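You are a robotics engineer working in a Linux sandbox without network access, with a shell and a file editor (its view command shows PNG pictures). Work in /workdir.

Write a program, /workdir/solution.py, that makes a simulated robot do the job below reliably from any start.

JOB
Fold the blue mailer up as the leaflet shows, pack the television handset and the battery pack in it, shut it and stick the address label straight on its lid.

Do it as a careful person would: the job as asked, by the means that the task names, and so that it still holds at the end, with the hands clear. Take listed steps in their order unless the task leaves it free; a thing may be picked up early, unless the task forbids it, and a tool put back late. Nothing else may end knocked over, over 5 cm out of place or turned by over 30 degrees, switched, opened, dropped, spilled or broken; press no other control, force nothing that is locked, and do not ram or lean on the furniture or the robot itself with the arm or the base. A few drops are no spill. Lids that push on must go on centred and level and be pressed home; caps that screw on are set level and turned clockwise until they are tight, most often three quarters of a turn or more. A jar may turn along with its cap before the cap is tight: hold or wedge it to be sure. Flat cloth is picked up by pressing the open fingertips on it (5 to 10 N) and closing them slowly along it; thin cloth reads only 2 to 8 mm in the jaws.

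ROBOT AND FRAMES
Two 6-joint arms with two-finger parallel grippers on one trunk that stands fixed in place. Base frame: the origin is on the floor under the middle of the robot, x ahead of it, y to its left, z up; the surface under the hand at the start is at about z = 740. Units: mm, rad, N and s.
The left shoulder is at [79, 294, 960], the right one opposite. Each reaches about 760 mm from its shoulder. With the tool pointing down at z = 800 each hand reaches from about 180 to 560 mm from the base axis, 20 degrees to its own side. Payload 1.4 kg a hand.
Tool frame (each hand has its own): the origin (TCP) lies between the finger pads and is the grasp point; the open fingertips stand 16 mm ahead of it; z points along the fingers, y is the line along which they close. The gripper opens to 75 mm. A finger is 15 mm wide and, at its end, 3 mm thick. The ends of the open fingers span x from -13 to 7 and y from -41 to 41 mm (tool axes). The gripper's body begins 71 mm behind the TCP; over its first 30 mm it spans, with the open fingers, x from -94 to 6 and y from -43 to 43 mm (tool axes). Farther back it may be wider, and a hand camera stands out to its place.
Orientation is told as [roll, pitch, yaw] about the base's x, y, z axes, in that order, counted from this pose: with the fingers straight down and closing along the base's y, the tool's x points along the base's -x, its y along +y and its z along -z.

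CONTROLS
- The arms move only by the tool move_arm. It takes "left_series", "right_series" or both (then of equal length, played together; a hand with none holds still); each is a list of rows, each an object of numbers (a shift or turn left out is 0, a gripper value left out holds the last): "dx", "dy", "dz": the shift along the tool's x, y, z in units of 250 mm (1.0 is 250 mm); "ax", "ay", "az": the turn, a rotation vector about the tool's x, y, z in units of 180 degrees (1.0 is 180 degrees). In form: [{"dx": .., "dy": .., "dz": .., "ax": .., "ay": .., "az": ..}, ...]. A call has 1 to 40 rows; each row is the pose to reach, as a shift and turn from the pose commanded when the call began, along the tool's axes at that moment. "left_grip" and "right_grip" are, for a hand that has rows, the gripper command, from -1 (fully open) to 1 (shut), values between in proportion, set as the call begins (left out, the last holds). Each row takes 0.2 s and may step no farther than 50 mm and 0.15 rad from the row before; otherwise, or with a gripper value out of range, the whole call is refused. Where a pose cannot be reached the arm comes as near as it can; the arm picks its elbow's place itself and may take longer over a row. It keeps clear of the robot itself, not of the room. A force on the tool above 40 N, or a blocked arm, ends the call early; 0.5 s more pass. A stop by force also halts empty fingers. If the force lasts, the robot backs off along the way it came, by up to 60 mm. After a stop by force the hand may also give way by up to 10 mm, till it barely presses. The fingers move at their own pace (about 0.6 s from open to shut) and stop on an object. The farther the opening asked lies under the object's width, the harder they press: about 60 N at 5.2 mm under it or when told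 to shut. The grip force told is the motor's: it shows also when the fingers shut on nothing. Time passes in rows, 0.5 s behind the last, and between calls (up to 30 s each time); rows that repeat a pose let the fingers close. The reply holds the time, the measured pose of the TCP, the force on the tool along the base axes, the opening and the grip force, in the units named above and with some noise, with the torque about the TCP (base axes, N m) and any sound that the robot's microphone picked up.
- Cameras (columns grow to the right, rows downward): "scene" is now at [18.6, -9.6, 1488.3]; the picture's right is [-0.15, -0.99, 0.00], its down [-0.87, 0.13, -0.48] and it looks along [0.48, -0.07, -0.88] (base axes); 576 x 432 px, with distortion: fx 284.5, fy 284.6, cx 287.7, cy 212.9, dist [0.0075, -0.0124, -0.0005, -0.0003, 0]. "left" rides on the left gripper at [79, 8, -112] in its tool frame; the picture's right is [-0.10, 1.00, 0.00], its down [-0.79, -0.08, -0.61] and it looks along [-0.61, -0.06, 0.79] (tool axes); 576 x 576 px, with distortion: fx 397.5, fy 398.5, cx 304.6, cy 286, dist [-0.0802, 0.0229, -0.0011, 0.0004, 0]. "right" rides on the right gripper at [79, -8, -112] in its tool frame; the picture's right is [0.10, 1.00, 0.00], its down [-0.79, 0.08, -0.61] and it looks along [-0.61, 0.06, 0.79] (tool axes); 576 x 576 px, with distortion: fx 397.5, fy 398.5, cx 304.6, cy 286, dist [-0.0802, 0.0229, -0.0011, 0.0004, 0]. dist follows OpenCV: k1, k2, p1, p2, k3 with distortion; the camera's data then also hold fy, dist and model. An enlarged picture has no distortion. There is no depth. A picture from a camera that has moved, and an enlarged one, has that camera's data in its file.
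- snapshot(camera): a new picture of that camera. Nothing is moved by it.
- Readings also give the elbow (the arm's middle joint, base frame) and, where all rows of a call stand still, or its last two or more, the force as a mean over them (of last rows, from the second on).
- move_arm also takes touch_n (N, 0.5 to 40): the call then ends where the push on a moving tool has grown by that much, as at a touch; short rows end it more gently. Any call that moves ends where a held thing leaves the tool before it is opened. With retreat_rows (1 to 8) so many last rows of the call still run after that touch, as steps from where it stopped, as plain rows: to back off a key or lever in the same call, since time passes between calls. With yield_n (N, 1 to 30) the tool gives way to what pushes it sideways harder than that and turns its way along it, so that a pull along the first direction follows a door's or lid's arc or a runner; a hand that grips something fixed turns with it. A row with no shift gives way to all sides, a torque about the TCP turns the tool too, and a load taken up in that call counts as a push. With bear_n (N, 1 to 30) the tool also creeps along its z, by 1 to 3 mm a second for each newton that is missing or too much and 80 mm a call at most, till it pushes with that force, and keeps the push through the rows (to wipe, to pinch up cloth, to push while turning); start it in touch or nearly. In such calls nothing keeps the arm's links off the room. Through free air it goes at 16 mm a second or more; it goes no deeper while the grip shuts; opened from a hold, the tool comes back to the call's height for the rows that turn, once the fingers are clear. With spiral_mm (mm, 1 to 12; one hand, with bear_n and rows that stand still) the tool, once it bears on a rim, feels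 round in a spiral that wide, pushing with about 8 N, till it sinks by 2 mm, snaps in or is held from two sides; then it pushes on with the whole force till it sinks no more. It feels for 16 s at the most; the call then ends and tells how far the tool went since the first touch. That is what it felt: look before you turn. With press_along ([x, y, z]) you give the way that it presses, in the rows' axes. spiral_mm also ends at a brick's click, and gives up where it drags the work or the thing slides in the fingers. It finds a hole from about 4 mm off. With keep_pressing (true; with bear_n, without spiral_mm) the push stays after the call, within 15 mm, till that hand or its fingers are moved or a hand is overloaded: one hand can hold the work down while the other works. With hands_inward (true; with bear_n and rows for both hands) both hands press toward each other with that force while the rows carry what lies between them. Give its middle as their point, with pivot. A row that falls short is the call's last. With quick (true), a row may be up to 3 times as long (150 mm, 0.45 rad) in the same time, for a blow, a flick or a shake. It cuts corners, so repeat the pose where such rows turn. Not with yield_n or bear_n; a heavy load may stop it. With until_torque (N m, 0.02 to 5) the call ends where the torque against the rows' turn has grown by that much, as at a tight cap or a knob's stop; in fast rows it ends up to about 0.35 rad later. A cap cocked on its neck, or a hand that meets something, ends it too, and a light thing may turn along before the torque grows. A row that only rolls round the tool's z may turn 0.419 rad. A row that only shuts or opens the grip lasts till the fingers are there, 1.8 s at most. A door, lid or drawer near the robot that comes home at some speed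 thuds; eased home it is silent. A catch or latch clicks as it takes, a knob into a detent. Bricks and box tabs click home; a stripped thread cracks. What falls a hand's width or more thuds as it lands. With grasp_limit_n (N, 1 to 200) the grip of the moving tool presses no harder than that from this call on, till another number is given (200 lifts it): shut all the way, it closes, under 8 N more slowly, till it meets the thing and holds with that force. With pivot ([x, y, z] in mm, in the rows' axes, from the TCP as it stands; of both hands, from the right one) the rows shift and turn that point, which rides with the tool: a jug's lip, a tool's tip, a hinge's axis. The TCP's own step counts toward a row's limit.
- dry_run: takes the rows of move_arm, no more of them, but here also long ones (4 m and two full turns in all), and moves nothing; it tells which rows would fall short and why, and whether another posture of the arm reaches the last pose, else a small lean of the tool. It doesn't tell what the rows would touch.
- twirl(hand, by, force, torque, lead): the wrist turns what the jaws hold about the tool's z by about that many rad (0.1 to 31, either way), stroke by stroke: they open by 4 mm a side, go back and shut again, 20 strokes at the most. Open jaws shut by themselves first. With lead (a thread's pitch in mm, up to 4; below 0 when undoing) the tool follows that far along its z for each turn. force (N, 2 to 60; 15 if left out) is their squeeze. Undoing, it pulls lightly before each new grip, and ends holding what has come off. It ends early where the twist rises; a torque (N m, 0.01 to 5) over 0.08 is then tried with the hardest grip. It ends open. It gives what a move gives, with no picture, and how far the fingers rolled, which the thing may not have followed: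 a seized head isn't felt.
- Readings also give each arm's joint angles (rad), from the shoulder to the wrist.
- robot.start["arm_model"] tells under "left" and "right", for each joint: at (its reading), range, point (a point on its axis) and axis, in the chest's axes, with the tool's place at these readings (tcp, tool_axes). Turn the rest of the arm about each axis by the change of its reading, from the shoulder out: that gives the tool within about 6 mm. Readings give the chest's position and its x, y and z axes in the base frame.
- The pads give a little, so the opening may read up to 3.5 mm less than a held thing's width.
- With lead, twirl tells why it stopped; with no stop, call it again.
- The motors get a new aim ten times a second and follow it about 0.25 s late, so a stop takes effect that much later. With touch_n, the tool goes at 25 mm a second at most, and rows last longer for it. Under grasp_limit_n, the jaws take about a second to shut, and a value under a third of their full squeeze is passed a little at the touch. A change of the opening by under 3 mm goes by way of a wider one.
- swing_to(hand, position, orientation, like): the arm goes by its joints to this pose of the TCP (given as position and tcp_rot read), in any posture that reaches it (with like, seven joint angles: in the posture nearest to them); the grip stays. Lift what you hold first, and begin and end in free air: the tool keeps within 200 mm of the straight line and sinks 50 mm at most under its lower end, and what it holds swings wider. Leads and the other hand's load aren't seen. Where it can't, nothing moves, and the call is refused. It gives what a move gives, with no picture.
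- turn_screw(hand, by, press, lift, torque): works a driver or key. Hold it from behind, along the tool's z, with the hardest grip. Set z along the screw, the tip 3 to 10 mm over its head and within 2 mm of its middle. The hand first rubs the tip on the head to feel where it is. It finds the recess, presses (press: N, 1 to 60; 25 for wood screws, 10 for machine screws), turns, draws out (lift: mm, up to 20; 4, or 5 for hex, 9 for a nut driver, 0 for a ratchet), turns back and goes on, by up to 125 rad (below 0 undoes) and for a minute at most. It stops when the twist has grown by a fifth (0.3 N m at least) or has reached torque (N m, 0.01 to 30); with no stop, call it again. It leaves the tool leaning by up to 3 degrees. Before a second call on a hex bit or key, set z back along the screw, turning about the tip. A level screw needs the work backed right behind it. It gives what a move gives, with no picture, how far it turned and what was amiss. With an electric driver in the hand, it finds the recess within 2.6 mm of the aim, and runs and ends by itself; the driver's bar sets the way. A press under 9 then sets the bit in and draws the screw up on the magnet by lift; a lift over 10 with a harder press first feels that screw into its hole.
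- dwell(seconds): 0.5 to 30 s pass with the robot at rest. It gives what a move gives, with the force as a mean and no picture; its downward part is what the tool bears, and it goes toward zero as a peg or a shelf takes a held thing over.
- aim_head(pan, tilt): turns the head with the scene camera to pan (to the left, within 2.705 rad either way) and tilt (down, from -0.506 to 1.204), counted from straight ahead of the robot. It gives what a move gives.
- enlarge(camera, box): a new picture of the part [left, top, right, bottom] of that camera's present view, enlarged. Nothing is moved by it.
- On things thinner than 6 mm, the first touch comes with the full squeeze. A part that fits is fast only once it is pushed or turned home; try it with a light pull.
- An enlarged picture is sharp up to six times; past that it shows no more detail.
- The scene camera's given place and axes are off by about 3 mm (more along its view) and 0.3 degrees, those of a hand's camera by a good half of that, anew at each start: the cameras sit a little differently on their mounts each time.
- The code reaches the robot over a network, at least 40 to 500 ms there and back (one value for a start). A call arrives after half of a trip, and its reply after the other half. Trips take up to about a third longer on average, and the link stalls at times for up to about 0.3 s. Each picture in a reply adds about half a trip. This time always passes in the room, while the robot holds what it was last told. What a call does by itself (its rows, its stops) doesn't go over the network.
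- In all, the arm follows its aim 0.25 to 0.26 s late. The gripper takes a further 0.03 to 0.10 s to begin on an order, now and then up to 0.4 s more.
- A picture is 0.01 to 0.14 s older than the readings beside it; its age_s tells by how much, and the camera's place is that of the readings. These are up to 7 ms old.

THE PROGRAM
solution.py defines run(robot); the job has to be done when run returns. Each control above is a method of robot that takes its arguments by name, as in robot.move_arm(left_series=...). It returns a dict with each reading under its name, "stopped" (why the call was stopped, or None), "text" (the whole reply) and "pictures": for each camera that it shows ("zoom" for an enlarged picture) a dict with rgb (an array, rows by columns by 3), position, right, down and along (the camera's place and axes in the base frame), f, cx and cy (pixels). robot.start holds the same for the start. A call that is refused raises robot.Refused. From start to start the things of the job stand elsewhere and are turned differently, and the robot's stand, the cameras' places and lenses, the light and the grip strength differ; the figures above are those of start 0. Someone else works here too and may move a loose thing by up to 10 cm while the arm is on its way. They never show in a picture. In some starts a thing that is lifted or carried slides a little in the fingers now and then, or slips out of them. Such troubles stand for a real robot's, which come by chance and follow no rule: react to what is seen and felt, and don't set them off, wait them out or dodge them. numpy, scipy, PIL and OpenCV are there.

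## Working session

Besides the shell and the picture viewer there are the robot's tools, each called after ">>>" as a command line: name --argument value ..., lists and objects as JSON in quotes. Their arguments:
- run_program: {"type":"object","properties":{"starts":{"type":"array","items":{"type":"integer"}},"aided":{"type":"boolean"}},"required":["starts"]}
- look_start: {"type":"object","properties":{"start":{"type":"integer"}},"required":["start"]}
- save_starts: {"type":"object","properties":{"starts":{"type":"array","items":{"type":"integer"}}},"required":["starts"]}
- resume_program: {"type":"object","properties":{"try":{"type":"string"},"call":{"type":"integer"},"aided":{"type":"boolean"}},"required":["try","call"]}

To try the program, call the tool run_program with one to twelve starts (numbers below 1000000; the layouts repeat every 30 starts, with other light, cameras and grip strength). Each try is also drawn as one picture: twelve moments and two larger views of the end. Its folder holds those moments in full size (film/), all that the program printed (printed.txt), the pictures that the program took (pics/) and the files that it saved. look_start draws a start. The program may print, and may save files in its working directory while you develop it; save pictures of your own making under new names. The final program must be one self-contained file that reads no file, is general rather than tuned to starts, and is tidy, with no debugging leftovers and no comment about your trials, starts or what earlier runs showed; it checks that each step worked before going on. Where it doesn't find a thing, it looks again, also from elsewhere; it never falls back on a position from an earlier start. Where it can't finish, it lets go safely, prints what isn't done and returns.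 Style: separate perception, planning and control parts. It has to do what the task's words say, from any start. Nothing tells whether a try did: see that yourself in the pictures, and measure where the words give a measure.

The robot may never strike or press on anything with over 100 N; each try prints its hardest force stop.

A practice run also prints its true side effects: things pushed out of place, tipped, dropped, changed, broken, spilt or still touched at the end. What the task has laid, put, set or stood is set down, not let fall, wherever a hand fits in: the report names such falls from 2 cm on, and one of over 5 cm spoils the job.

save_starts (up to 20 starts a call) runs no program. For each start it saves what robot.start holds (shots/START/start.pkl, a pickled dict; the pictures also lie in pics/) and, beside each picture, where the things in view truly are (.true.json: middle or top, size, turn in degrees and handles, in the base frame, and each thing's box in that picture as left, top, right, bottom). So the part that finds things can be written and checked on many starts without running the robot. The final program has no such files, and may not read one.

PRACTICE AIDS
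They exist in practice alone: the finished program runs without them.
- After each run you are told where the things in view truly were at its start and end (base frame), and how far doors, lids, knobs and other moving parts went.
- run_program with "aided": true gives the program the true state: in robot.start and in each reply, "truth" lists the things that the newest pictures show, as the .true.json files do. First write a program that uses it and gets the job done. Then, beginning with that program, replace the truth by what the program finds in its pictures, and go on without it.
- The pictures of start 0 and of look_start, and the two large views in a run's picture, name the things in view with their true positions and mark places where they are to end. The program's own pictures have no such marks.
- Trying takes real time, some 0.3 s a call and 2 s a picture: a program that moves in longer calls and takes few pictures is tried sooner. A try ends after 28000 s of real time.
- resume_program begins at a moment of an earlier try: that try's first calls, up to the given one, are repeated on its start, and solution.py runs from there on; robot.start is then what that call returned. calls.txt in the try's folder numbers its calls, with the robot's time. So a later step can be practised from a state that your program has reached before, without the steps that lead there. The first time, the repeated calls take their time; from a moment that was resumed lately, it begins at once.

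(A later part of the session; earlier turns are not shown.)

```bash
cd /workdir && ls -la . src dev && wc -l src/*.py dev/*.py && cat src/a_geometry.py
```

```text
.:
total 72
drwxr-xr-x  8 agent agent  4096 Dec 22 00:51 .
drwxr-xr-x 22 root  root   4096 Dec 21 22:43 ..
drwxr-xr-x  2 agent agent  4096 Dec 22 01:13 dev
drwxr-xr-x  2 agent agent  4096 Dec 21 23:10 pics
drwxr-xr-x 33 agent agent  4096 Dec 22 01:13 runs
drwxr-xr-x 22 agent agent  4096 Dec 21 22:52 shots
-rw-r--r--  1 agent agent 39796 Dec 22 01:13 solution.py
drwxr-xr-x  2 agent agent  4096 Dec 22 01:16 src
drwxr-xr-x  3 agent agent  4096 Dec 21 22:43 start0

dev:
total 196
drwxr-xr-x 2 agent agent  4096 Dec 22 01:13 .
drwxr-xr-x 8 agent agent  4096 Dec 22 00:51 ..
-rw-r--r-- 1 agent agent   809 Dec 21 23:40 a1.py
-rw-r--r-- 1 agent agent  2805 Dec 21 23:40 a2.py
-rw-r--r-- 1 agent agent  1894 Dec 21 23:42 a3.py
-rw-r--r-- 1 agent agent  1314 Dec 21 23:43 a4.py
-rw-r--r-- 1 agent agent   943 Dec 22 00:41 a5.py
-rw-r--r-- 1 agent agent   317 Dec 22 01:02 aided.py
-rw-r--r-- 1 agent agent  1438 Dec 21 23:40 blank.py
-rw-r--r-- 1 agent agent   524 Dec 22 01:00 build.py
-rw-r--r-- 1 agent agent 50650 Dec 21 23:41 cal.pkl
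-rw-r--r-- 1 agent agent  5430 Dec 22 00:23 ctl.py
-rw-r--r-- 1 agent agent  3029 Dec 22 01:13 dev.py
-rw-r--r-- 1 agent agent  1020 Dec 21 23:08 e1.py
-rw-r--r-- 1 agent agent  2855 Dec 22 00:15 e10.py
-rw-r--r-- 1 agent agent  2169 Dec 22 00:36 e11.py
-rw-r--r-- 1 agent agent  1547 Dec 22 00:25 e12.py
-rw-r--r-- 1 agent agent   955 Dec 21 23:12 e2.py
-rw-r--r-- 1 agent agent  1035 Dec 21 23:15 e3.py
-rw-r--r-- 1 agent agent  1556 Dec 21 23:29 e4.py
-rw-r--r-- 1 agent agent  1568 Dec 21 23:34 e5.py
-rw-r--r-- 1 agent agent  1607 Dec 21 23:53 e6.py
-rw-r--r-- 1 agent agent  1521 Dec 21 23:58 e7.py
-rw-r--r-- 1 agent agent  1490 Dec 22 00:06 e8.py
-rw-r--r-- 1 agent agent  1457 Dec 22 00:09 e9.py
-rw-r--r-- 1 agent agent  1088 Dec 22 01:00 h.py
-rw-r--r-- 1 agent agent  1440 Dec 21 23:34 kin.py
-rw-r--r-- 1 agent agent  4798 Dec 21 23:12 lib.py
-rw-r--r-- 1 agent agent   823 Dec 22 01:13 r1.py
-rw-r--r-- 1 agent agent   817 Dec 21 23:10 sheet.py
-rw-r--r-- 1 agent agent 14258 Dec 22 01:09 sim.py
-rw-r--r-- 1 agent agent   929 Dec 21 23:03 util.py

src:
total 60
drwxr-xr-x 2 agent agent  4096 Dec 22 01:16 .
drwxr-xr-x 8 agent agent  4096 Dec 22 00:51 ..
-rw-r--r-- 1 agent agent  7167 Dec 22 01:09 a_geometry.py
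-rw-r--r-- 1 agent agent 12769 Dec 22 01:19 b_perception.py
-rw-r--r-- 1 agent agent  6362 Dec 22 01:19 b_things.py
-rw-r--r-- 1 agent agent  4419 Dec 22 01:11 c_planning.py
-rw-r--r-- 1 agent agent  8099 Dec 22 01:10 d_control.py
-rw-r--r-- 1 agent agent  3942 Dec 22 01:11 e_job.py
   198 src/a_geometry.py
   263 src/b_perception.py
   137 src/b_things.py
   106 src/c_planning.py
   182 src/d_control.py
    84 src/e_job.py
    12 dev/a1.py
    39 dev/a2.py
    29 dev/a3.py
    20 dev/a4.py
    13 dev/a5.py
     5 dev/aided.py
    25 dev/blank.py
     8 dev/build.py
    92 dev/ctl.py
    52 dev/dev.py
    19 dev/e1.py
    44 dev/e10.py
    32 dev/e11.py
    23 dev/e12.py
    17 dev/e2.py
    20 dev/e3.py
    26 dev/e4.py
    27 dev/e5.py
    25 dev/e6.py
    24 dev/e7.py
    22 dev/e8.py
    23 dev/e9.py
    11 dev/h.py
    25 dev/kin.py
    88 dev/lib.py
    11 dev/r1.py
    15 dev/sheet.py
   166 dev/sim.py
    19 dev/util.py
  1902 total
"""Fold the blue mailer, pack the handset and the battery pack, shut it and label it.

Lengths are in mm, forces in N and angles in degrees unless a name says otherwise.
The mailer's frame has u along its long side (to the right when the lid points away
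from the robot), v toward the lid and w up from the table.
"""
from collections import namedtuple
from copy import copy
from dataclasses import dataclass, field, replace

import cv2
import numpy as np
from scipy import ndimage, sparse
from scipy.optimize import least_squares
from scipy.sparse.csgraph import dijkstra
from scipy.spatial.transform import Rotation


class Setback(Exception):
    """A step did not work; it may be tried again."""


# ======================================================================================
# Geometry: frames, the mailer's panels and the arms
# ======================================================================================

TABLE = 740.0
CARD = 2.2
LEFT, RIGHT = -1, 1
SIDES = (RIGHT, LEFT)
HAND_NAME = {LEFT: "left", RIGHT: "right"}
U, V, UP = np.eye(3)
TOOL_DOWN = np.diag([-1.0, 1.0, -1.0])


def vec(*values):
    return np.array(values, float)


def unit(v):
    return v / np.linalg.norm(v, axis=-1, keepdims=True)


def rotation(rotvec):
    """Rotation matrix of a rotation vector in rad."""
    angle = np.sqrt(np.dot(rotvec, rotvec))
    if angle < 1e-12:
        return np.eye(3)
    x, y, z = np.asarray(rotvec) / angle
    cross = np.array([[0, -z, y], [z, 0, -x], [-y, x, 0]])
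    return np.eye(3) + np.sin(angle) * cross + (1 - np.cos(angle)) * cross @ cross


def rotvec(matrix):
    return Rotation.from_matrix(matrix).as_rotvec()


def turn(axis, degrees):
    return rotation(np.radians(degrees) * axis)


def cos(degrees):
    return np.cos(np.radians(degrees))


def sin(degrees):
    return np.sin(np.radians(degrees))


def wrap(degrees, period=360.0):
    return (degrees + period / 2) % period - period / 2


@dataclass
class Place:
    """Where a thing lies on the table."""
    x: float
    y: float
    yaw: float

    @property
    def axes(self):
        return turn(UP, self.yaw)

    @property
    def origin(self):
        return vec(self.x, self.y, TABLE)

    def world(self, points):
        return np.asarray(points, float) @ self.axes.T + self.origin

    def local(self, points):
        return (points - self.origin) @ self.axes

    def distance(self, other):
        return np.hypot(self.x - other.x, self.y - other.y)


Panel = namedtuple("Panel", "parent hinge axis outline")


def _panels():
    """The blank's panels, parents first, with their outlines as it lies flat."""
    panels = {}

    def add(name, parent, hinge, axis, outline):
        flat = np.array([(u, v, CARD / 2) for u, v in outline], float)
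        if np.cross(flat, np.roll(flat, -1, 0))[:, 2].sum() < 0:
            flat = flat[::-1]
        panels[name] = Panel(parent, vec(*hinge, CARD / 2), axis, flat)

    def across(half):
        return half + [(-u, v) for u, v in half[::-1]]

    def along(side, half):
        return [(side * u, v) for u, v in half + [(u, -v) for u, v in half[::-1]]]

    add("base", None, (0, 0), U, across([(98.3, -54), (98.3, 54)]))
    add("front", "base", (0, -54), -U, across([(95, -54), (95, -114.5), (10.3, -114.5)]))
    add("back", "base", (0, 54), U, across([(95, 54), (95, 115.2)]))
    add("lid", "back", (0, 115.2), U, across([(87, 115.2), (87, 220)]))
    corner = [(62 + 20 * cos(a), 253.3 + 20 * sin(a)) for a in (0, 30, 60, 90)]
    add("flap", "lid", (0, 220), U, across([(82, 220)] + corner))
    ear = [(95, 56.8), (141.5, 56.8), (144.2, 59.5), (144.2, 97), (119.5, 110.5), (95, 112.3)]
    wing = [(87, 117.3), (97, 119.5), (107, 124.5), (117, 133), (126, 143.5), (133, 153.5),
            (138.5, 163), (138.5, 194), (87, 211.5)]
    for s in SIDES:
        add(("front ear", s), "front", (95 * s, 0), -s * V, [(s * u, -v) for u, v in ear])
        add(("back ear", s), "back", (95 * s, 0), -s * V, [(s * u, v) for u, v in ear])
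        add(("wing", s), "lid", (87 * s, 0), -s * V, [(s * u, v) for u, v in wing])
        add(("outer", s), "base", (98.3 * s, 0), -s * V, along(s, [(98.3, 55), (159.3, 55)]))
        add(("top", s), ("outer", s), (159.3 * s, 0), -s * V, along(s, [(159.3, 52), (166, 51.6)]))
        add(("inner", s), ("top", s), (166 * s, 0), -s * V, along(s, [(166, 51.6), (224.5, 48.3)]))
    return panels


PANELS = _panels()


def panel_frames(angles):
    """For each panel the rotation and shift that take its flat points to the folded ones."""
    frames = {"base": (np.eye(3), np.zeros(3))}
    for name, panel in PANELS.items():
        if panel.parent is not None:
            axes, shift = frames[panel.parent]
            fold = turn(panel.axis, angles.get(name, 0.0))
            frames[name] = axes @ fold, shift + axes @ (panel.hinge - fold @ panel.hinge)
    return frames


def folded(angles, name, point):
    """Where a point (u, v, w) of the flat blank, on the given panel, is after folding."""
    axes, shift = panel_frames(angles)[name]
    return axes @ np.asarray(point, float) + shift


class Arm:
    """Kinematics of one arm's six moving joints (rad), from the robot's own model."""
    MOVING = [0, 1, 3, 4, 5, 6]

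    def __init__(self, model, chest):
        self.home = np.array(model["at"])[self.MOVING]
        self.low, self.high = np.array(model["range"])[self.MOVING].T
        self.points = np.array(model["point"])[self.MOVING] + chest
        self.axes = unit(np.array(model["axis"])[self.MOVING])
        self.tcp = np.array(model["tcp"]) + chest
        self.tool = Rotation.from_matrix(np.array(model["tool_axes"]).T).as_matrix()

    def chain(self, q):
        """The TCP, the tool's axes, and a point on each joint's axis with that axis."""
        total, shift, points, axes = np.eye(3), np.zeros(3), [], []
        for point, axis, angle in zip(self.points, self.axes, q - self.home):
            points.append(total @ point + shift)
            axes.append(total @ axis)
            step = rotation(axis * angle)
            shift = shift + total @ (point - step @ point)
            total = total @ step
        return total @ self.tcp + shift, total @ self.tool, np.array(points), np.array(axes)

    def pose(self, q):
        return self.chain(q)[:2]

    def jacobian(self, q, at):
        tcp, tool, points, axes = self.chain(q)
        return np.vstack([np.cross(axes, tcp + tool @ at - points).T, axes.T])

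    def solve(self, tcp, tool, q):
        """The joint angles near q that reach a pose, and what is left of the error."""
        weights = vec(1, 1, 1, 200, 200, 200)
        for _ in range(40):
            now, now_tool, points, axes = self.chain(q)
            error = np.r_[tcp - now, rotvec(tool @ now_tool.T)] * weights
            if np.abs(error).max() < 0.03:
                break
            jacobian = np.vstack([np.cross(axes, now - points).T, axes.T]) * weights[:, None]
            step = np.linalg.solve(jacobian.T @ jacobian + 25 * np.eye(6), jacobian.T @ error)
            q = np.clip(q + step * min(1, 0.5 / np.abs(step).max()), self.low, self.high)
        return q, np.abs(error).max()
```

```bash
cd /workdir && cat src/c_planning.py src/d_control.py src/e_job.py
```

```text
# ======================================================================================
# Planning: where the fingers go to fold, pack and label
# ======================================================================================

TIP = vec(1, 0, 16)         # the end of the shut fingers in the tool's frame
OPEN = 75.0
CREASE = 2.3                # spring of a crease: N mm per rad and mm of its length
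CREASE_STOP = 140.0         # the farthest a crease bends


@dataclass
class Way:
    """A pose of the tool, told by where its point `at` is, and the push it exerts there."""
    point: np.ndarray
    axes: np.ndarray
    force: np.ndarray = field(default_factory=lambda: np.zeros(3))
    at: np.ndarray = field(default_factory=TIP.copy)
    rows: int = 1

    @property
    def tcp(self):
        return self.point - self.axes @ self.at

    def moved(self, shift=0.0, force=(0, 0, 0), rows=1):
        return Way(self.point + shift, self.axes, vec(*force), self.at, rows)

    def toward(self, other, share):
        point = self.tcp + self.axes @ other.at
        return Way(point + (other.point - point) * share,
                   self.axes @ rotation(rotvec(self.axes.T @ other.axes) * share),
                   self.force + (other.force - self.force) * share, other.at)


def tool(camera, lean=0.0, toward=None):
    """Tool axes with the camera on the given side and the fingers leaning `toward`."""
    camera = unit(camera)
    axes = np.column_stack([camera, np.cross(-UP, camera), -UP])
    return turn(unit(np.cross(-UP, camera if toward is None else toward)), lean) @ axes


def leading(axes, direction):
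    """The point of the shut fingers' end that is foremost in a direction."""
    x, y, _ = direction @ axes
    return TIP + vec(7 * np.tanh(6 * x), 3 * np.tanh(6 * y), 0)


def crease_length(name):
    panel = PANELS[name]
    on_hinge = np.abs((panel.outline - panel.hinge) @ np.cross(panel.axis, UP)) < 0.5
    return np.ptp(panel.outline[on_hinge] @ panel.axis)


def crease_moment(name, angle, rest):
    """What a crease pushes back with (N mm); beyond 12 degrees it partly yields."""
    rest = max(rest, 0.55 * (angle - 12))
    return CREASE * crease_length(name) * np.radians(max(angle - rest, 0))


@dataclass
class Mailer:
    place: Place
    angles: dict

    def way(self, point, axes, force=(0, 0, 0), at=TIP, rows=1):
        """A way given in the mailer's frame."""
        frame = self.place.axes
        return Way(self.place.world(point), frame @ axes, frame @ vec(*force), vec(*at), rows)

    def spot(self, name, point, **_):
        return folded(self.angles, name, point)

    def push(self, name, point, angle, axes, extra=0.0, clear=0.0, rows=1):
        """The fingers on the outside of a panel (`clear` mm off it), folding it to an angle."""
        panel = PANELS[name]
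        frame, shift = panel_frames({**self.angles, name: angle})[name]
        flat = vec(*point, -clear)
        lever = abs((flat - panel.hinge) @ np.cross(panel.axis, UP))
        force = 0.0 if clear else crease_moment(name, angle, self.angles[name]) / lever + extra
        normal = frame @ UP
        return self.way(frame @ flat + shift, axes, normal * force, leading(axes, normal), rows)


def viewing(point, target):
    """A way at a point from which the hand's camera has the target in view."""
    away = (point - target) * (1, 1, 0) - vec(90, 0, 0)
    pitch = np.degrees(np.arctan2(np.linalg.norm(away), point[2] - target[2] + 128))
    return Way(point, tool(away, np.clip(pitch - 38, 0, 25), -unit(away)))


def first_stations(place):
    """Pairs of poses from which both hands see the blank, wherever it lies."""
    return [{side: viewing(vec(x, -y * side, TABLE + height), place.world(V * 60))
             for side in SIDES} for x, y, height in ((390, 230, 130), (300, 130, 120), (220, 220, 170))]


def working_stations(mailer):
    """Pairs of poses like those of the folding, from which the hands see the blank."""
    def poses(side):
        out = side * U
        return [mailer.way((150 * side, 0, 110), tool(out - 0.2 * V, 10, -out)),
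                mailer.way((130 * side, -20, 120), tool(-0.8 * out - 0.6 * V, 35)),
                mailer.way((100 * side, -60, 110), tool(-V, 40, -out)),
                mailer.way((110 * side, -90, 120), tool(0.5 * out - V, 20, V - 0.5 * out))]
    return [dict(zip(SIDES, pair)) for pair in zip(*map(poses, SIDES))]


# ======================================================================================
# Control: the two hands
# ======================================================================================

STIFFNESS = vec(80, 80, 80, 10, 10, 10) * 1000      # of the joints, N mm / rad
FRICTION = vec(350, 1050, 950, 70, 70, 70)          # of the joints, N mm

Row = namedtuple("Row", "tcp axes goal drift way")


def apart(a, b):
    """Distance and angle (rad) between two poses."""
    return np.linalg.norm(a.tcp - b.tcp), np.linalg.norm(rotvec(a.axes.T @ b.axes))


class Hand:
    """One arm: what it reads, how far off that reading is, and what it was last told."""

    def __init__(self, side, start):
        self.side, self.name = side, HAND_NAME[side]
        self.arm = Arm(start["arm_model"][self.name], vec(*start["chest position"]))
        self.offset = np.zeros(6)
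        self.sag = np.zeros(6)
        self.read(start)
        self.resync()

    def read(self, reply):
        self.read_tcp = vec(*reply[self.name + "_position"])
        self.read_axes = (Rotation.from_euler("xyz", reply[self.name + "_tcp_rot"]).as_matrix()
                          @ TOOL_DOWN)
        joints = vec(*reply[self.name + "_joint angles"])[Arm.MOVING]
        self.joints = self.arm.solve(self.read_tcp, self.read_axes, joints)[0]
        self.force = vec(*reply[self.name + "_wrist_force"])
        self.gap = reply[self.name + "_finger_gap"]

    def pose(self):
        return self.arm.pose(self.joints + self.offset)

    def point(self, at=TIP):
        tcp, axes = self.pose()
        return tcp + axes @ at

    @property
    def way(self):
        return self.told.way

    def resync(self):
        """After a stop the arm's aim is where it stands."""
        way = Way(self.point(), self.pose()[1])
        self.told = Row(self.read_tcp, self.read_axes, self.joints, np.zeros(6), way)

    def recalibrate(self, offset):
        self.offset = offset
        tcp, axes = self.arm.pose(self.told.goal + offset)
        self.told = self.told._replace(way=Way(tcp + axes @ TIP, axes))

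    def learn_sag(self):
        self.sag = np.clip(self.sag + 0.6 * (self.told.goal - self.joints), -0.03, 0.03)

    def plan(self, ways):
        """Commands that make the soft joints follow the ways and push as they say."""
        goal, drift, rows = self.told.goal, self.told.drift, []
        low, high = self.arm.low + 0.02, self.arm.high - 0.02
        for way in ways:
            true, error = self.arm.solve(way.tcp, way.axes, goal + self.offset)
            if error > 6:
                raise Setback(f"the {self.name} hand does not reach {way.point.round()}")
            drift = np.clip(drift + (true - self.offset - goal) / 0.004, -1, 1)
            goal = true - self.offset
            torque = self.arm.jacobian(true, way.at)[:3].T @ way.force + FRICTION * drift
            command = goal + self.sag + torque / STIFFNESS
            if error > 1 or (command < low).any() or (command > high).any():  # DEV
                log("LIMIT", self.name, way.point, round(error, 1), np.degrees(command))  # DEV
            rows.append(Row(*self.arm.pose(np.clip(command, low, high)), goal, drift, way))
        return rows

    def series(self, rows):
        tcp, axes = self.told.tcp, self.told.axes
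        steps = [np.r_[axes.T @ (row.tcp - tcp) / 250, rotvec(axes.T @ row.axes) / np.pi]
                 for row in rows]
        return [dict(zip(("dx", "dy", "dz", "ax", "ay", "az"), step.tolist())) for step in steps]


class Body:
    """Moves both hands along ways given in the base frame."""

    def __init__(self, robot):
        self.robot = robot
        self.hands = {side: Hand(side, robot.start) for side in SIDES}
        self.sounds = ""

    def call(self, name, **arguments):
        reply = getattr(self.robot, name)(**arguments)
        if "left_position" in reply:
            for hand in self.hands.values():
                hand.read(reply)
            self.sounds += reply["text"]
        trace(self, name, reply)  # DEV
        return reply

    def wait(self, seconds):
        self.call("dwell", seconds=seconds)

    def go(self, ways, gaps=None, step=30.0, free=False, **options):
        """Play the ways of one or both hands together; `free` says that they end in free air."""
        gaps = gaps or {}
        ways = {**{side: [self.hands[side].way] for side in gaps}, **ways}
        rows = self._rows(self._interpolated(ways, step))
        grips = {HAND_NAME[side] + "_grip": 1 - 2 * gap / OPEN for side, gap in gaps.items()}
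        for first in range(0, len(next(iter(rows.values()))), 40):
            part = {side: rows[side][first:first + 40] for side in rows}
            series = {HAND_NAME[s] + "_series": self.hands[s].series(part[s]) for s in part}
            reply = self.call("move_arm", **series, **grips, **options)
            for side in part:
                self.hands[side].told = part[side][-1]
            if reply["stopped"]:
                for hand in self.hands.values():
                    hand.resync()
                raise Setback(f"the move was stopped: {reply['stopped']}")
        if free:
            for side in rows:
                self.hands[side].learn_sag()

    def _interpolated(self, ways, step):
        legs = max(map(len, ways.values()))
        tracks = {side: [self.hands[side].way] + track + track[-1:] * (legs - len(track))
                  for side, track in ways.items()}
        fine = {side: [] for side in ways}
        for leg in range(legs):
            pairs = {side: track[leg:leg + 2] for side, track in tracks.items()}
            count = 1
            for a, b in pairs.values():
                shift, angle = apart(a, b)
                count = max(count, b.rows if b is not a else 1, shift / step, angle / 0.12,
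                            np.linalg.norm(a.force - b.force) / 5)
            count = int(np.ceil(count))
            for side, (a, b) in pairs.items():
                fine[side] += [a.toward(b, (i + 1) / count) for i in range(count)]
        return fine

    def _rows(self, ways):
        plans = {side: self.hands[side].plan(track) for side, track in ways.items()}
        rows = {side: [self.hands[side].told] for side in plans}
        for targets in zip(*plans.values()):
            strides = [apart(rows[side][-1], row) for side, row in zip(plans, targets)]
            count = int(np.ceil(max(max(shift / 48, angle / 0.145, 1) for shift, angle in strides)))
            for side, row in zip(plans, targets):
                last = rows[side][-1]
                twist = rotvec(last.axes.T @ row.axes)
                rows[side] += [row._replace(tcp=last.tcp + (row.tcp - last.tcp) * share,
                                            axes=last.axes @ rotation(twist * share))
                               for share in np.arange(1, count + 1) / count]
        return {side: track[1:] + track[-1:] for side, track in rows.items()}


class Eyes:
    """Takes pictures, with the cameras' poses corrected."""

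    def __init__(self, body):
        self.body = body
        pictures = body.robot.start["pictures"]
        self.calibration = Calibration(body.hands, pictures)
        self.overview = Picture(pictures["scene"])

    def scene(self, points=None):
        """The head's view, enlarged to the given points."""
        if points is None:
            data = self.body.call("snapshot", camera="scene")["pictures"]["scene"]
            self.overview = Picture(data)
        else:
            pixels, size = self.overview.project(points), self.overview.size
            low = np.clip(pixels.min(0) - 10, 0, size - 40)
            high = np.clip(pixels.max(0) + 10, low + 40, size)
            box = np.r_[low, high].round().astype(int).tolist()
            data = self.body.call("enlarge", camera="scene", box=box)["pictures"]["zoom"]
        return self.calibration.picture(Calibration.SCENE, data)

    def hand(self, side):
        name = HAND_NAME[side]
        return self.calibration.picture(side, self.body.call("snapshot", camera=name)["pictures"][name])


# ======================================================================================
# The job
# ======================================================================================

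class Job:
    def __init__(self, robot):
        self.body = Body(robot)
        self.hands = self.body.hands
        self.go = self.body.go
        self.eyes = Eyes(self.body)
        self.mailer = None

    # ---- moves that all steps share ----

    @staticmethod
    def parking(side):
        return Way(vec(250, -330 * side, 985), TOOL_DOWN)

    def park(self, sides=SIDES, gaps=None):
        self.go({side: [self.parking(side)] for side in sides}, gaps, step=45, free=True)

    def overhead(self, side, way, height=110.0):
        """A way above another one, drawn in toward the shoulder to stay within reach."""
        rise = max(TABLE + height - way.point[2], 0)
        inward = unit((self.parking(side).point - way.point) * (1, 1, 0))
        return way.moved(UP * rise + inward * max(rise - 60, 0) * 0.6)

    def reach(self, ways, gaps=None):
        """Bring hands from above to ways that lie in free air."""
        tracks = {side: [self.overhead(side, way), self.overhead(side, way, 75), way]
                  for side, way in ways.items()}
        self.go(tracks, gaps, step=45, free=True)

    def bear(self, side, way, force):
        """Set the fingers down softly from just above a way and press."""
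        self.go({side: [way.moved(UP * 3, rows=2), way.moved(force=-UP * 2, rows=4),
                        way.moved(force=-UP * 5, rows=2), way.moved(force=-UP * force)]})

    def pry(self, side, name, edge, axes, push, heights):
        """Lift a panel that lies on the table by pressing on its edge, so that it stays ajar."""
        mailer, panel = self.mailer, PANELS[name]
        inward = np.cross(UP, panel.axis) * -1
        at = leading(axes, inward)
        start = vec(*edge, 0)
        self.bear(side, mailer.way(start - inward * 7, axes, at=at), 5)
        self.go({side: [mailer.way(start, axes, inward * push - UP * 4, at, rows=4)]})
        lever = abs((start - panel.hinge) @ inward)
        arc = [start + UP * h + inward * (lever - np.sqrt(lever ** 2 - h ** 2)) for h in heights]
        self.go({side: [mailer.way(p, axes, inward * push, at) for p in arc]
                 + [mailer.way(arc[-1] - inward * 6 - UP * 6, axes, at=at),
                    mailer.way(start - inward * 12 + UP * heights[-1] / 2, axes, at=at)]})

    # ---- finding the blank and calibrating the hands ----

    def find_blank(self):
        """The flat blank's place and the picture that shows it."""
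        coarse = match_blank(self.eyes.scene())
        if coarse is None:
            raise Setback("the flat blank is not in view")
        picture = self.eyes.scene(coarse.world(RIM_POINTS))
        place = fit_blank(picture, coarse)
        if place is None:
            raise Setback("the blank's outline does not fit")
        self.mailer = Mailer(place, dict.fromkeys(PANELS, 0.0))
        DEV["place"] = place  # DEV
        return picture

    def calibrate(self, stations):
        pictures, place = [], self.mailer.place
        for ways in stations:
            self.go({side: [way] for side, way in ways.items()}, step=45, free=True)
            pictures += [(side, self.eyes.hand(side)) for side in ways]
        self.park()
        pictures.append((Calibration.SCENE, self.eyes.scene(place.world(RIM_POINTS))))
        after = fit_blank(pictures[-1][1], place)
        if after is None or after.distance(place) > 3 or abs(after.yaw - place.yaw) > 1:
            raise Setback("the blank was moved during the calibration")
        calibration = self.eyes.calibration
        counts = calibration.learn(after, pictures)
        self.mailer.place = Place(*calibration.places[-1])
        if min(counts[side] for side in SIDES) < 2:
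            raise Setback("a hand's camera did not see enough of the blank")
```

```bash
cd /workdir && cat src/b_perception.py src/b_things.py
```

```text
# ======================================================================================
# Perception: pictures, the flat blank and the calibration of the hands against it
# ======================================================================================

CARD_TINT = 0.75            # log(blue / red) of the card, over that of the table


class Picture:
    """A picture with its camera's lens and place, and its colours measured against the table's."""

    def __init__(self, data):
        self.rgb = cv2.GaussianBlur(data["rgb"].astype(np.float32), (0, 0), 0.7)
        self.position = vec(*data["position"])
        self.axes = Rotation.from_matrix(
            np.column_stack([data["right"], data["down"], data["along"]])).as_matrix()
        self.focal = vec(data["f"], data.get("fy", data["f"]))
        self.centre = vec(data["cx"], data["cy"])
        self.distortion = data.get("dist", np.zeros(5))
        self.size = vec(*self.rgb.shape[1::-1])
        self.reading = None
        red, green, blue = np.log(self.rgb + 6).transpose(2, 0, 1)
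        layers = np.dstack([blue - red, 2 * green - red - blue, self.rgb.sum(2)])
        table = self._table_colour(layers)
        self.blue = (layers[..., 0] - table[0]) / CARD_TINT
        self.green = layers[..., 1] - table[1]
        self.light = layers[..., 2] / table[2]

    def _table_colour(self, layers):
        """The colour that the greener of the plain pixels on the table top have."""
        x, y = np.mgrid[270:640:4.0, -560:460:4.0]
        seen = self.sample(layers, self.project(np.stack([x, y, x * 0 + TABLE], -1))).reshape(-1, 3)
        plain = seen[(np.abs(seen[:, 0]) < 0.3) & (seen[:, 2] > 150) & (seen[:, 1] > 0.05)]
        if len(plain) < 30:
            return vec(0, 0.14, np.percentile(layers[..., 2], 80))
        return np.median(plain[plain[:, 1] >= np.percentile(plain[:, 1], 25)], 0)

    def moved(self, change):
        """The same picture with its camera shifted and turned (mm, rad)."""
        other = copy(self)
        other.position = self.position + change[:3]
        other.axes = rotation(change[3:]) @ self.axes
        return other

    def project(self, points):
        local = (points - self.position) @ self.axes
        flat = np.clip(local[..., :2] / np.maximum(local[..., 2:], 1), -1.3, 1.3)
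        k1, k2, p1, p2, k3 = self.distortion
        x, y = flat[..., 0], flat[..., 1]
        r2 = x * x + y * y
        gain = 1 + r2 * (k1 + r2 * (k2 + r2 * k3))
        bent = np.stack([x * gain + 2 * p1 * x * y + p2 * (r2 + 2 * x * x),
                         y * gain + 2 * p2 * x * y + p1 * (r2 + 2 * y * y)], -1)
        return bent * self.focal + self.centre

    def sample(self, layer, pixels):
        """A layer's values at pixels; not a number outside the picture."""
        pixels = pixels.astype(np.float32)
        return cv2.remap(layer, pixels[..., 0], pixels[..., 1], cv2.INTER_LINEAR,
                         borderMode=cv2.BORDER_CONSTANT, borderValue=np.nan)


class TopView:
    """A picture laid out on a level plane: rows run along x and columns along y."""

    def __init__(self, picture, height, cell, low=(100, -680), high=(860, 680)):
        self.low, self.cell = vec(*low), cell
        x, y = np.meshgrid(np.arange(low[0], high[0], cell), np.arange(low[1], high[1], cell),
                           indexing="ij")
        self.points = np.stack([x, y, np.full(x.shape, TABLE + height)], -1)
        pixels = picture.project(self.points)
        self.blue, self.green, self.light = (
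            picture.sample(layer, pixels) for layer in (picture.blue, picture.green, picture.light))
        self.card = self.blue > 0.5
        self.table = (np.abs(self.blue) < 0.2) & (self.green > -0.08) & (self.light > 0.5)


def blank_mask(yaw, cell, radius):
    """The flat blank turned by a yaw, on a square grid round the middle of its base."""
    mask = np.zeros((2 * radius + 1,) * 2, np.uint8)
    for panel in PANELS.values():
        corners = (panel.outline @ turn(UP, yaw).T)[:, 1::-1] / cell + radius
        cv2.fillPoly(mask, [np.round(corners * 16).astype(np.int32)], 1, shift=4)
    return mask


def match_blank(picture, near=None):
    """A coarse place of the flat blank, anywhere or near a given one; None if there is none."""
    cell, radius = 5.0, 62
    view = TopView(picture, CARD, cell)
    evidence = np.pad(view.card.astype(np.float32) - view.table, radius)
    allowed = np.ones(view.card.shape, bool)
    yaws = np.arange(-180, 180, 3.0)
    if near:
        allowed = np.linalg.norm(view.points - near.origin, axis=-1) < 70
        yaws = near.yaw + np.arange(-12, 13, 3.0)
    best, place = 0.0, None
    for yaw in yaws:
        mask = blank_mask(yaw, cell, radius).astype(np.float32)
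        template = 3 * mask - 2 * cv2.dilate(mask, np.ones((7, 7)))
        score = cv2.matchTemplate(evidence, template, cv2.TM_CCORR) * allowed / mask.sum()
        if score.max() > best:
            best, place = score.max(), Place(*view.points.reshape(-1, 3)[score.argmax(), :2], yaw)
    return place if best > (0.15 if near else 0.6) else None


def _rim():
    """Points along the flat blank's outer edge, and the directions away from the card."""
    mask = cv2.morphologyEx(blank_mask(0, 1.0, 300), cv2.MORPH_CLOSE, np.ones((7, 7)))
    points, normals = [], []
    for panel in PANELS.values():
        for a, b in zip(panel.outline, np.roll(panel.outline, -1, 0)):
            count = int(np.linalg.norm(b - a) / 6)
            normal = np.cross(unit(b - a), UP)
            for point in (a + (b - a) * (i + 0.5) / count for i in range(count)):
                u, v = (point + 5 * normal)[:2].round().astype(int) + 300
                at_tab = abs(point[0]) > 224 and 15 < abs(point[1]) < 41
                at_notch = abs(point[0]) < 12 and point[1] < 0
                if not (mask[u, v] or at_tab or at_notch):
                    points.append(point)
                    normals.append(normal)
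    return np.array(points), np.array(normals)


RIM_POINTS, RIM_NORMALS = _rim()


def find_rim(picture, place, reach):
    """Where the picture steps from card to table, across the rim and within `reach` px of it."""
    points = place.world(RIM_POINTS)
    pixels = picture.project(points)
    normals = unit(picture.project(place.world(RIM_POINTS + RIM_NORMALS)) - pixels + 1e-9)
    steps = np.arange(-reach - 4, reach + 4.1, 0.5)
    lines = pixels[:, None] + steps[:, None] * normals[:, None]
    blue, light = picture.sample(picture.blue, lines), picture.sample(picture.light, lines)
    valid = (blue[:, :-16] > 0.6) & (blue[:, 16:] < 0.35) & (light[:, 16:] > 0.55)
    fall = np.where(valid, blue[:, 6:-10] - blue[:, 10:-6], 0)
    found = fall.max(1) > 0.2
    near_peak = np.abs(np.arange(fall.shape[1]) - fall.argmax(1)[:, None]) <= 3
    weights = (np.maximum(fall, 0) * near_peak)[found]
    shifts = weights @ steps[8:-8] / weights.sum(1)
    return points[found], pixels[found] + shifts[:, None] * normals[found], normals[found]


def fit_blank(picture, place):
    """The place of the flat blank, refined from a coarse one; None if it does not fit."""
    for reach in (14, 7, 3):
        points, targets, normals = find_rim(picture, place, reach)
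        if len(points) < 60:
            return None
        local = place.local(points)
        fit = least_squares(
            lambda p: ((picture.project(Place(*p).world(local)) - targets) * normals).sum(1),
            vec(place.x, place.y, place.yaw), loss="soft_l1", f_scale=1.0)
        place = Place(*fit.x)
    return place


Sighting = namedtuple("Sighting", "place position axes spread")


def sight_blank(picture, guess):
    """The camera's pose against the flat blank, as if that lay exactly at the guess."""
    coarse = match_blank(picture, guess)
    if coarse is None:
        return None
    twist = np.radians(guess.yaw - coarse.yaw) * UP
    change = np.r_[guess.world(coarse.local(picture.position)) - picture.position, twist]
    scale = vec(1, 1, 1, 0.004, 0.004, 0.004)

    def misfit(trial):
        off = ((picture.moved(trial).project(points) - targets) * normals).sum(1)
        return np.r_[off, trial / scale / 40]

    for reach in (30, 18, 10, 5, 3):
        points, targets, normals = find_rim(picture.moved(change), guess, reach)
        if len(points) < 30:
            return None
        fit = least_squares(misfit, change, loss="soft_l1" if reach > 10 else "cauchy",
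                            f_scale=max(0.7, reach / 8), x_scale=scale)
        change = fit.x
    if np.median(np.abs(fit.fun)) > 0.8:
        return None
    seen = picture.moved(change)
    return Sighting(guess, seen.position, seen.axes, 2 * np.linalg.inv(fit.jac.T @ fit.jac))


class Calibration:
    """How far the joints and the cameras' mounts are off, from sightings of the flat blank."""
    SCENE = 0
    MOUNT = {SCENE: slice(0, 6), RIGHT: slice(6, 12), LEFT: slice(12, 18)}
    JOINTS = {RIGHT: slice(18, 24), LEFT: slice(24, 30)}
    PRIOR = np.r_[2.5, 2.5, 4, [0.004] * 3, [1.2, 1.2, 1.8, 0.002, 0.002, 0.002] * 2,
                  [0.015, 0.015, 0.015, 0.06, 0.06, 0.06] * 2]
    NOISE = {SCENE: vec(0.3, 0.3, 0.3, 3e-4, 3e-4, 3e-4),
             RIGHT: vec(1, 1, 1, 0.005, 0.005, 0.005), LEFT: vec(1, 1, 1, 0.005, 0.005, 0.005)}

    def __init__(self, hands, pictures):
        self.hands = hands
        self.mounts = {}
        for side, hand in hands.items():
            picture = Picture(pictures[hand.name])
            self.mounts[side] = (hand.read_axes.T @ (picture.position - hand.read_tcp),
                                 hand.read_axes.T @ picture.axes)
        self.values = np.zeros(30)
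        self.places = []
        self.sightings = []

    def reading(self, camera, picture):
        """What the robot says of a camera's pose: the pose itself, or its arm's joints."""
        if camera == self.SCENE:
            return picture.position, picture.axes
        (shift, mount), hand = self.mounts[camera], self.hands[camera]
        axes = picture.axes @ mount.T
        return hand.arm.solve(picture.position - axes @ shift, axes, hand.joints)[0]

    def pose(self, camera, reading, values):
        if camera == self.SCENE:
            position, axes = reading
        else:
            tcp, tool_axes = self.hands[camera].arm.pose(reading + values[self.JOINTS[camera]])
            shift, mount = self.mounts[camera]
            position, axes = tcp + tool_axes @ shift, tool_axes @ mount
        error = values[self.MOUNT[camera]]
        return position + axes @ error[:3], axes @ rotation(error[3:])

    def picture(self, camera, data):
        """A picture with its camera's pose corrected."""
        picture = Picture(data)
        picture.reading = self.reading(camera, picture)
        picture.position, picture.axes = self.pose(camera, picture.reading, self.values)
        return picture

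    def learn(self, place, pictures):
        """Take in pictures of the blank lying near one place; tell how many each camera gave."""
        counts = dict.fromkeys(self.MOUNT, 0)
        for camera, picture in pictures:
            sighting = sight_blank(picture, place)
            if sighting:
                spread = sighting.spread + np.diag(self.NOISE[camera] ** 2)
                whiten = np.linalg.inv(np.linalg.cholesky(spread))
                self.sightings.append((len(self.places), camera, picture.reading, sighting, whiten))
                counts[camera] += 1
        self.places.append(vec(place.x, place.y, place.yaw))
        fit = least_squares(self._misfit, np.r_[self.values, np.ravel(self.places)],
                            loss="soft_l1", f_scale=2.0,
                            x_scale=np.r_[self.PRIOR, np.ones(3 * len(self.places))])
        self.values, self.places = fit.x[:30], list(fit.x[30:].reshape(-1, 3))
        for side, hand in self.hands.items():
            hand.recalibrate(self.values[self.JOINTS[side]])
        log("calibration", counts, np.degrees(self.values[18:]), self.values[:18] / self.PRIOR[:18], "rms", np.sqrt((fit.fun[:-30 - 3 * len(self.places)].reshape(-1, 6) ** 2).mean(1)), self.places)  # DEV
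        return counts

    def _misfit(self, unknowns):
        values, places, rows = unknowns[:30], unknowns[30:].reshape(-1, 3), []
        for index, camera, reading, seen, whiten in self.sightings:
            place = Place(*places[index])
            position, axes = self.pose(camera, reading, values)
            back = seen.place.axes @ place.axes.T
            rows.append(whiten @ np.r_[seen.place.world(place.local(position)) - seen.position,
                                       rotvec(back @ axes @ seen.axes.T)])
        return np.r_[np.ravel(rows), values / self.PRIOR, np.ravel(places - self.places) / 30]


# ======================================================================================
# Perception: the loose things
# ======================================================================================

Thing = namedtuple("Thing", "name length width bottom top")
HANDSET = Thing("television handset", 136, 42, 0, 17)
BATTERY = Thing("battery pack", 60, 45, 0, 16)
LABEL = Thing("address label", 85, 62, 75, 75)
FEEDER = Thing("label feeder", 122, 122, 0, 75)


def corners(thing, margin=0.0):
    """A thing's corners in its own frame, whose x runs along its length."""
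    x, y = thing.length / 2 + margin, thing.width / 2 + margin
    return np.array([(a * x, b * y, z) for z in (thing.top, thing.bottom)
                     for a, b in ((1, 1), (-1, 1), (-1, -1), (1, -1))], float)


def feeder_of(label):
    """The feeder's place from that of the label, whose x points to its free end."""
    return Place(*label.world(-40 * U)[:2], label.yaw)


def ramp(values, zero, one):
    return np.clip((values - zero) / (one - zero), 0, 1)


def outline_layer(picture, thing):
    """For each pixel, from 0 to 1, how far it may belong to the thing."""
    if thing is LABEL:
        return (ramp(picture.light - 2.5 * picture.green, 1.3, 1.55)
                * ramp(np.abs(picture.blue), 0.55, 0.35))
    foreign = [ramp(picture.green, -0.04, -0.11), ramp(picture.light, 0.6, 0.35),
               ramp(picture.blue, -0.25, -0.6)]
    return np.max(foreign, 0) * ramp(picture.blue, 0.45, 0.25)


def looks_like(picture, thing, place):
    """Whether the print and the surroundings at a place are those of the thing."""
    def share(mask, margin=-3.0, shift=0.0):
        face = place.world(corners(thing, margin)[:4] + shift * U)
        total, area = cover(mask.astype(np.float32), picture.project(face))
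        return total / max(area, 1)

    if thing is BATTERY:
        return share((picture.green > 0.3) & (picture.blue < -0.6)) > 0.5
    if thing is HANDSET:
        red = (picture.green < -0.3) & (picture.blue < -0.3)
        keys = picture.light > 1.2 * cv2.blur(picture.light, (15, 15))
        return 0.002 < share(red) < 0.1 and share(keys) > 0.03
    dark = (picture.light < 0.8) & (picture.blue < 0.5)
    return 0.02 < share(picture.light < 1.15) < 0.5 and share(dark, 20) - share(dark) / 3 > 0.3


def cover(layer, polygon):
    """The sum of a layer over a convex polygon, and the polygon's area."""
    low = np.clip(np.floor(polygon.min(0)).astype(int) - 1, 0, None)
    patch = layer[low[1]:max(int(polygon[:, 1].max()) + 3, 0),
                  low[0]:max(int(polygon[:, 0].max()) + 3, 0)]
    if patch.size == 0:
        return 0.0, 0.0
    fine = np.zeros(np.array(patch.shape) * 4, np.uint8)
    hull = cv2.convexHull(np.round(((polygon - low) * 4 + 1.5) * 16).astype(np.int32))
    cv2.fillConvexPoly(fine, hull, 255, shift=4)
    mask = cv2.resize(fine, patch.shape[::-1], interpolation=cv2.INTER_AREA) / 255
    return (mask * patch).sum(), mask.sum()


def climb(score, start, steps, rounds=5):
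    """Maximise a score by trying steps along each unknown, halving them round by round."""
    best, value = np.array(start, float), score(start)
    for size in 0.5 ** np.arange(rounds):
        for _ in range(8):
            before = value
            for move in np.vstack([steps, -steps]) * size:
                trial = score(best + move)
                if trial > value:
                    best, value = best + move, trial
            if value == before:
                break
    return best, value


def find_thing(picture, thing, near=None):
    """Where a thing lies (its yaw is that of its length, up to a half turn), or None."""
    layer = outline_layer(picture, thing)
    scale = picture.focal[0] / np.linalg.norm(picture.position - vec(400, 0, TABLE))
    layer = np.maximum(layer, _small_holes(layer, (50 * scale) ** 2))

    def score(p):
        total, area = cover(layer, picture.project(Place(*p).world(corners(thing))))
        return total - area / 2

    for guess in _candidates(picture, thing, layer, near):
        place = Place(*climb(score, guess, np.diag([4.0, 4.0, 4.0]))[0])
        outline = picture.project(place.world(corners(thing)))
        total, area = cover(layer, outline)
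        wide_total, wide_area = cover(layer, picture.project(place.world(corners(thing, 10))))
        whole = (outline > 0).all() and (outline < picture.size).all() and total > 0.82 * area
        alone = wide_total - total < 0.4 * (wide_area - area)
        if DEV.get("v"): print("   cand", thing.name, guess, whole, round(total / max(area, 1), 2), round((wide_total - total) / max(wide_area - area, 1), 2), looks_like(picture, thing, place))  # DEV
        if whole and alone and looks_like(picture, thing, place):
            return replace(place, yaw=180 + wrap(place.yaw, 180))
    return None


def _small_holes(layer, largest):
    labels, _ = ndimage.label(layer < 0.5)
    holes = (np.bincount(labels.ravel()) < largest)[labels] & (labels > 0)
    return cv2.dilate(holes.astype(np.float32), np.ones((3, 3)))


def _candidates(picture, thing, layer, near):
    """The few places where a patch of about the thing's shape stands out best."""
    cell, radius = 4.0, 24
    view = TopView(picture, thing.top, cell)
    layer = np.nan_to_num(picture.sample(layer, picture.project(view.points)), nan=0.6)
    layer = np.pad(layer, radius, constant_values=0.6)
    grid = np.stack(np.mgrid[-radius:radius + 1, -radius:radius + 1], -1) * cell
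    yaws, scores = np.arange(0, 180, 10.0), []
    for yaw in yaws:
        beyond = (np.abs(grid @ turn(UP, yaw)[:2, :2]) - corners(thing)[0, :2]).max(-1)
        inner, ring = beyond < 0, (beyond > 8) & (beyond < 24)
        template = (inner / inner.sum() - ring / ring.sum()).astype(np.float32)
        scores.append(cv2.matchTemplate(layer, template, cv2.TM_CCORR))
    best, turns = np.max(scores, 0), yaws[np.argmax(scores, 0)]
    if near:
        best[np.linalg.norm(view.points - near.origin, axis=-1) > 170] = 0
    best[view.points[..., 0] > (620 if thing is LABEL else 780)] = 0
    for _ in range(6):
        index = np.unravel_index(best.argmax(), best.shape)
        if best[index] < 0.45:
            return
        yield vec(*view.points[index][:2], turns[index])
        best[np.linalg.norm(view.points - view.points[index], axis=-1) < 50] = 0
```

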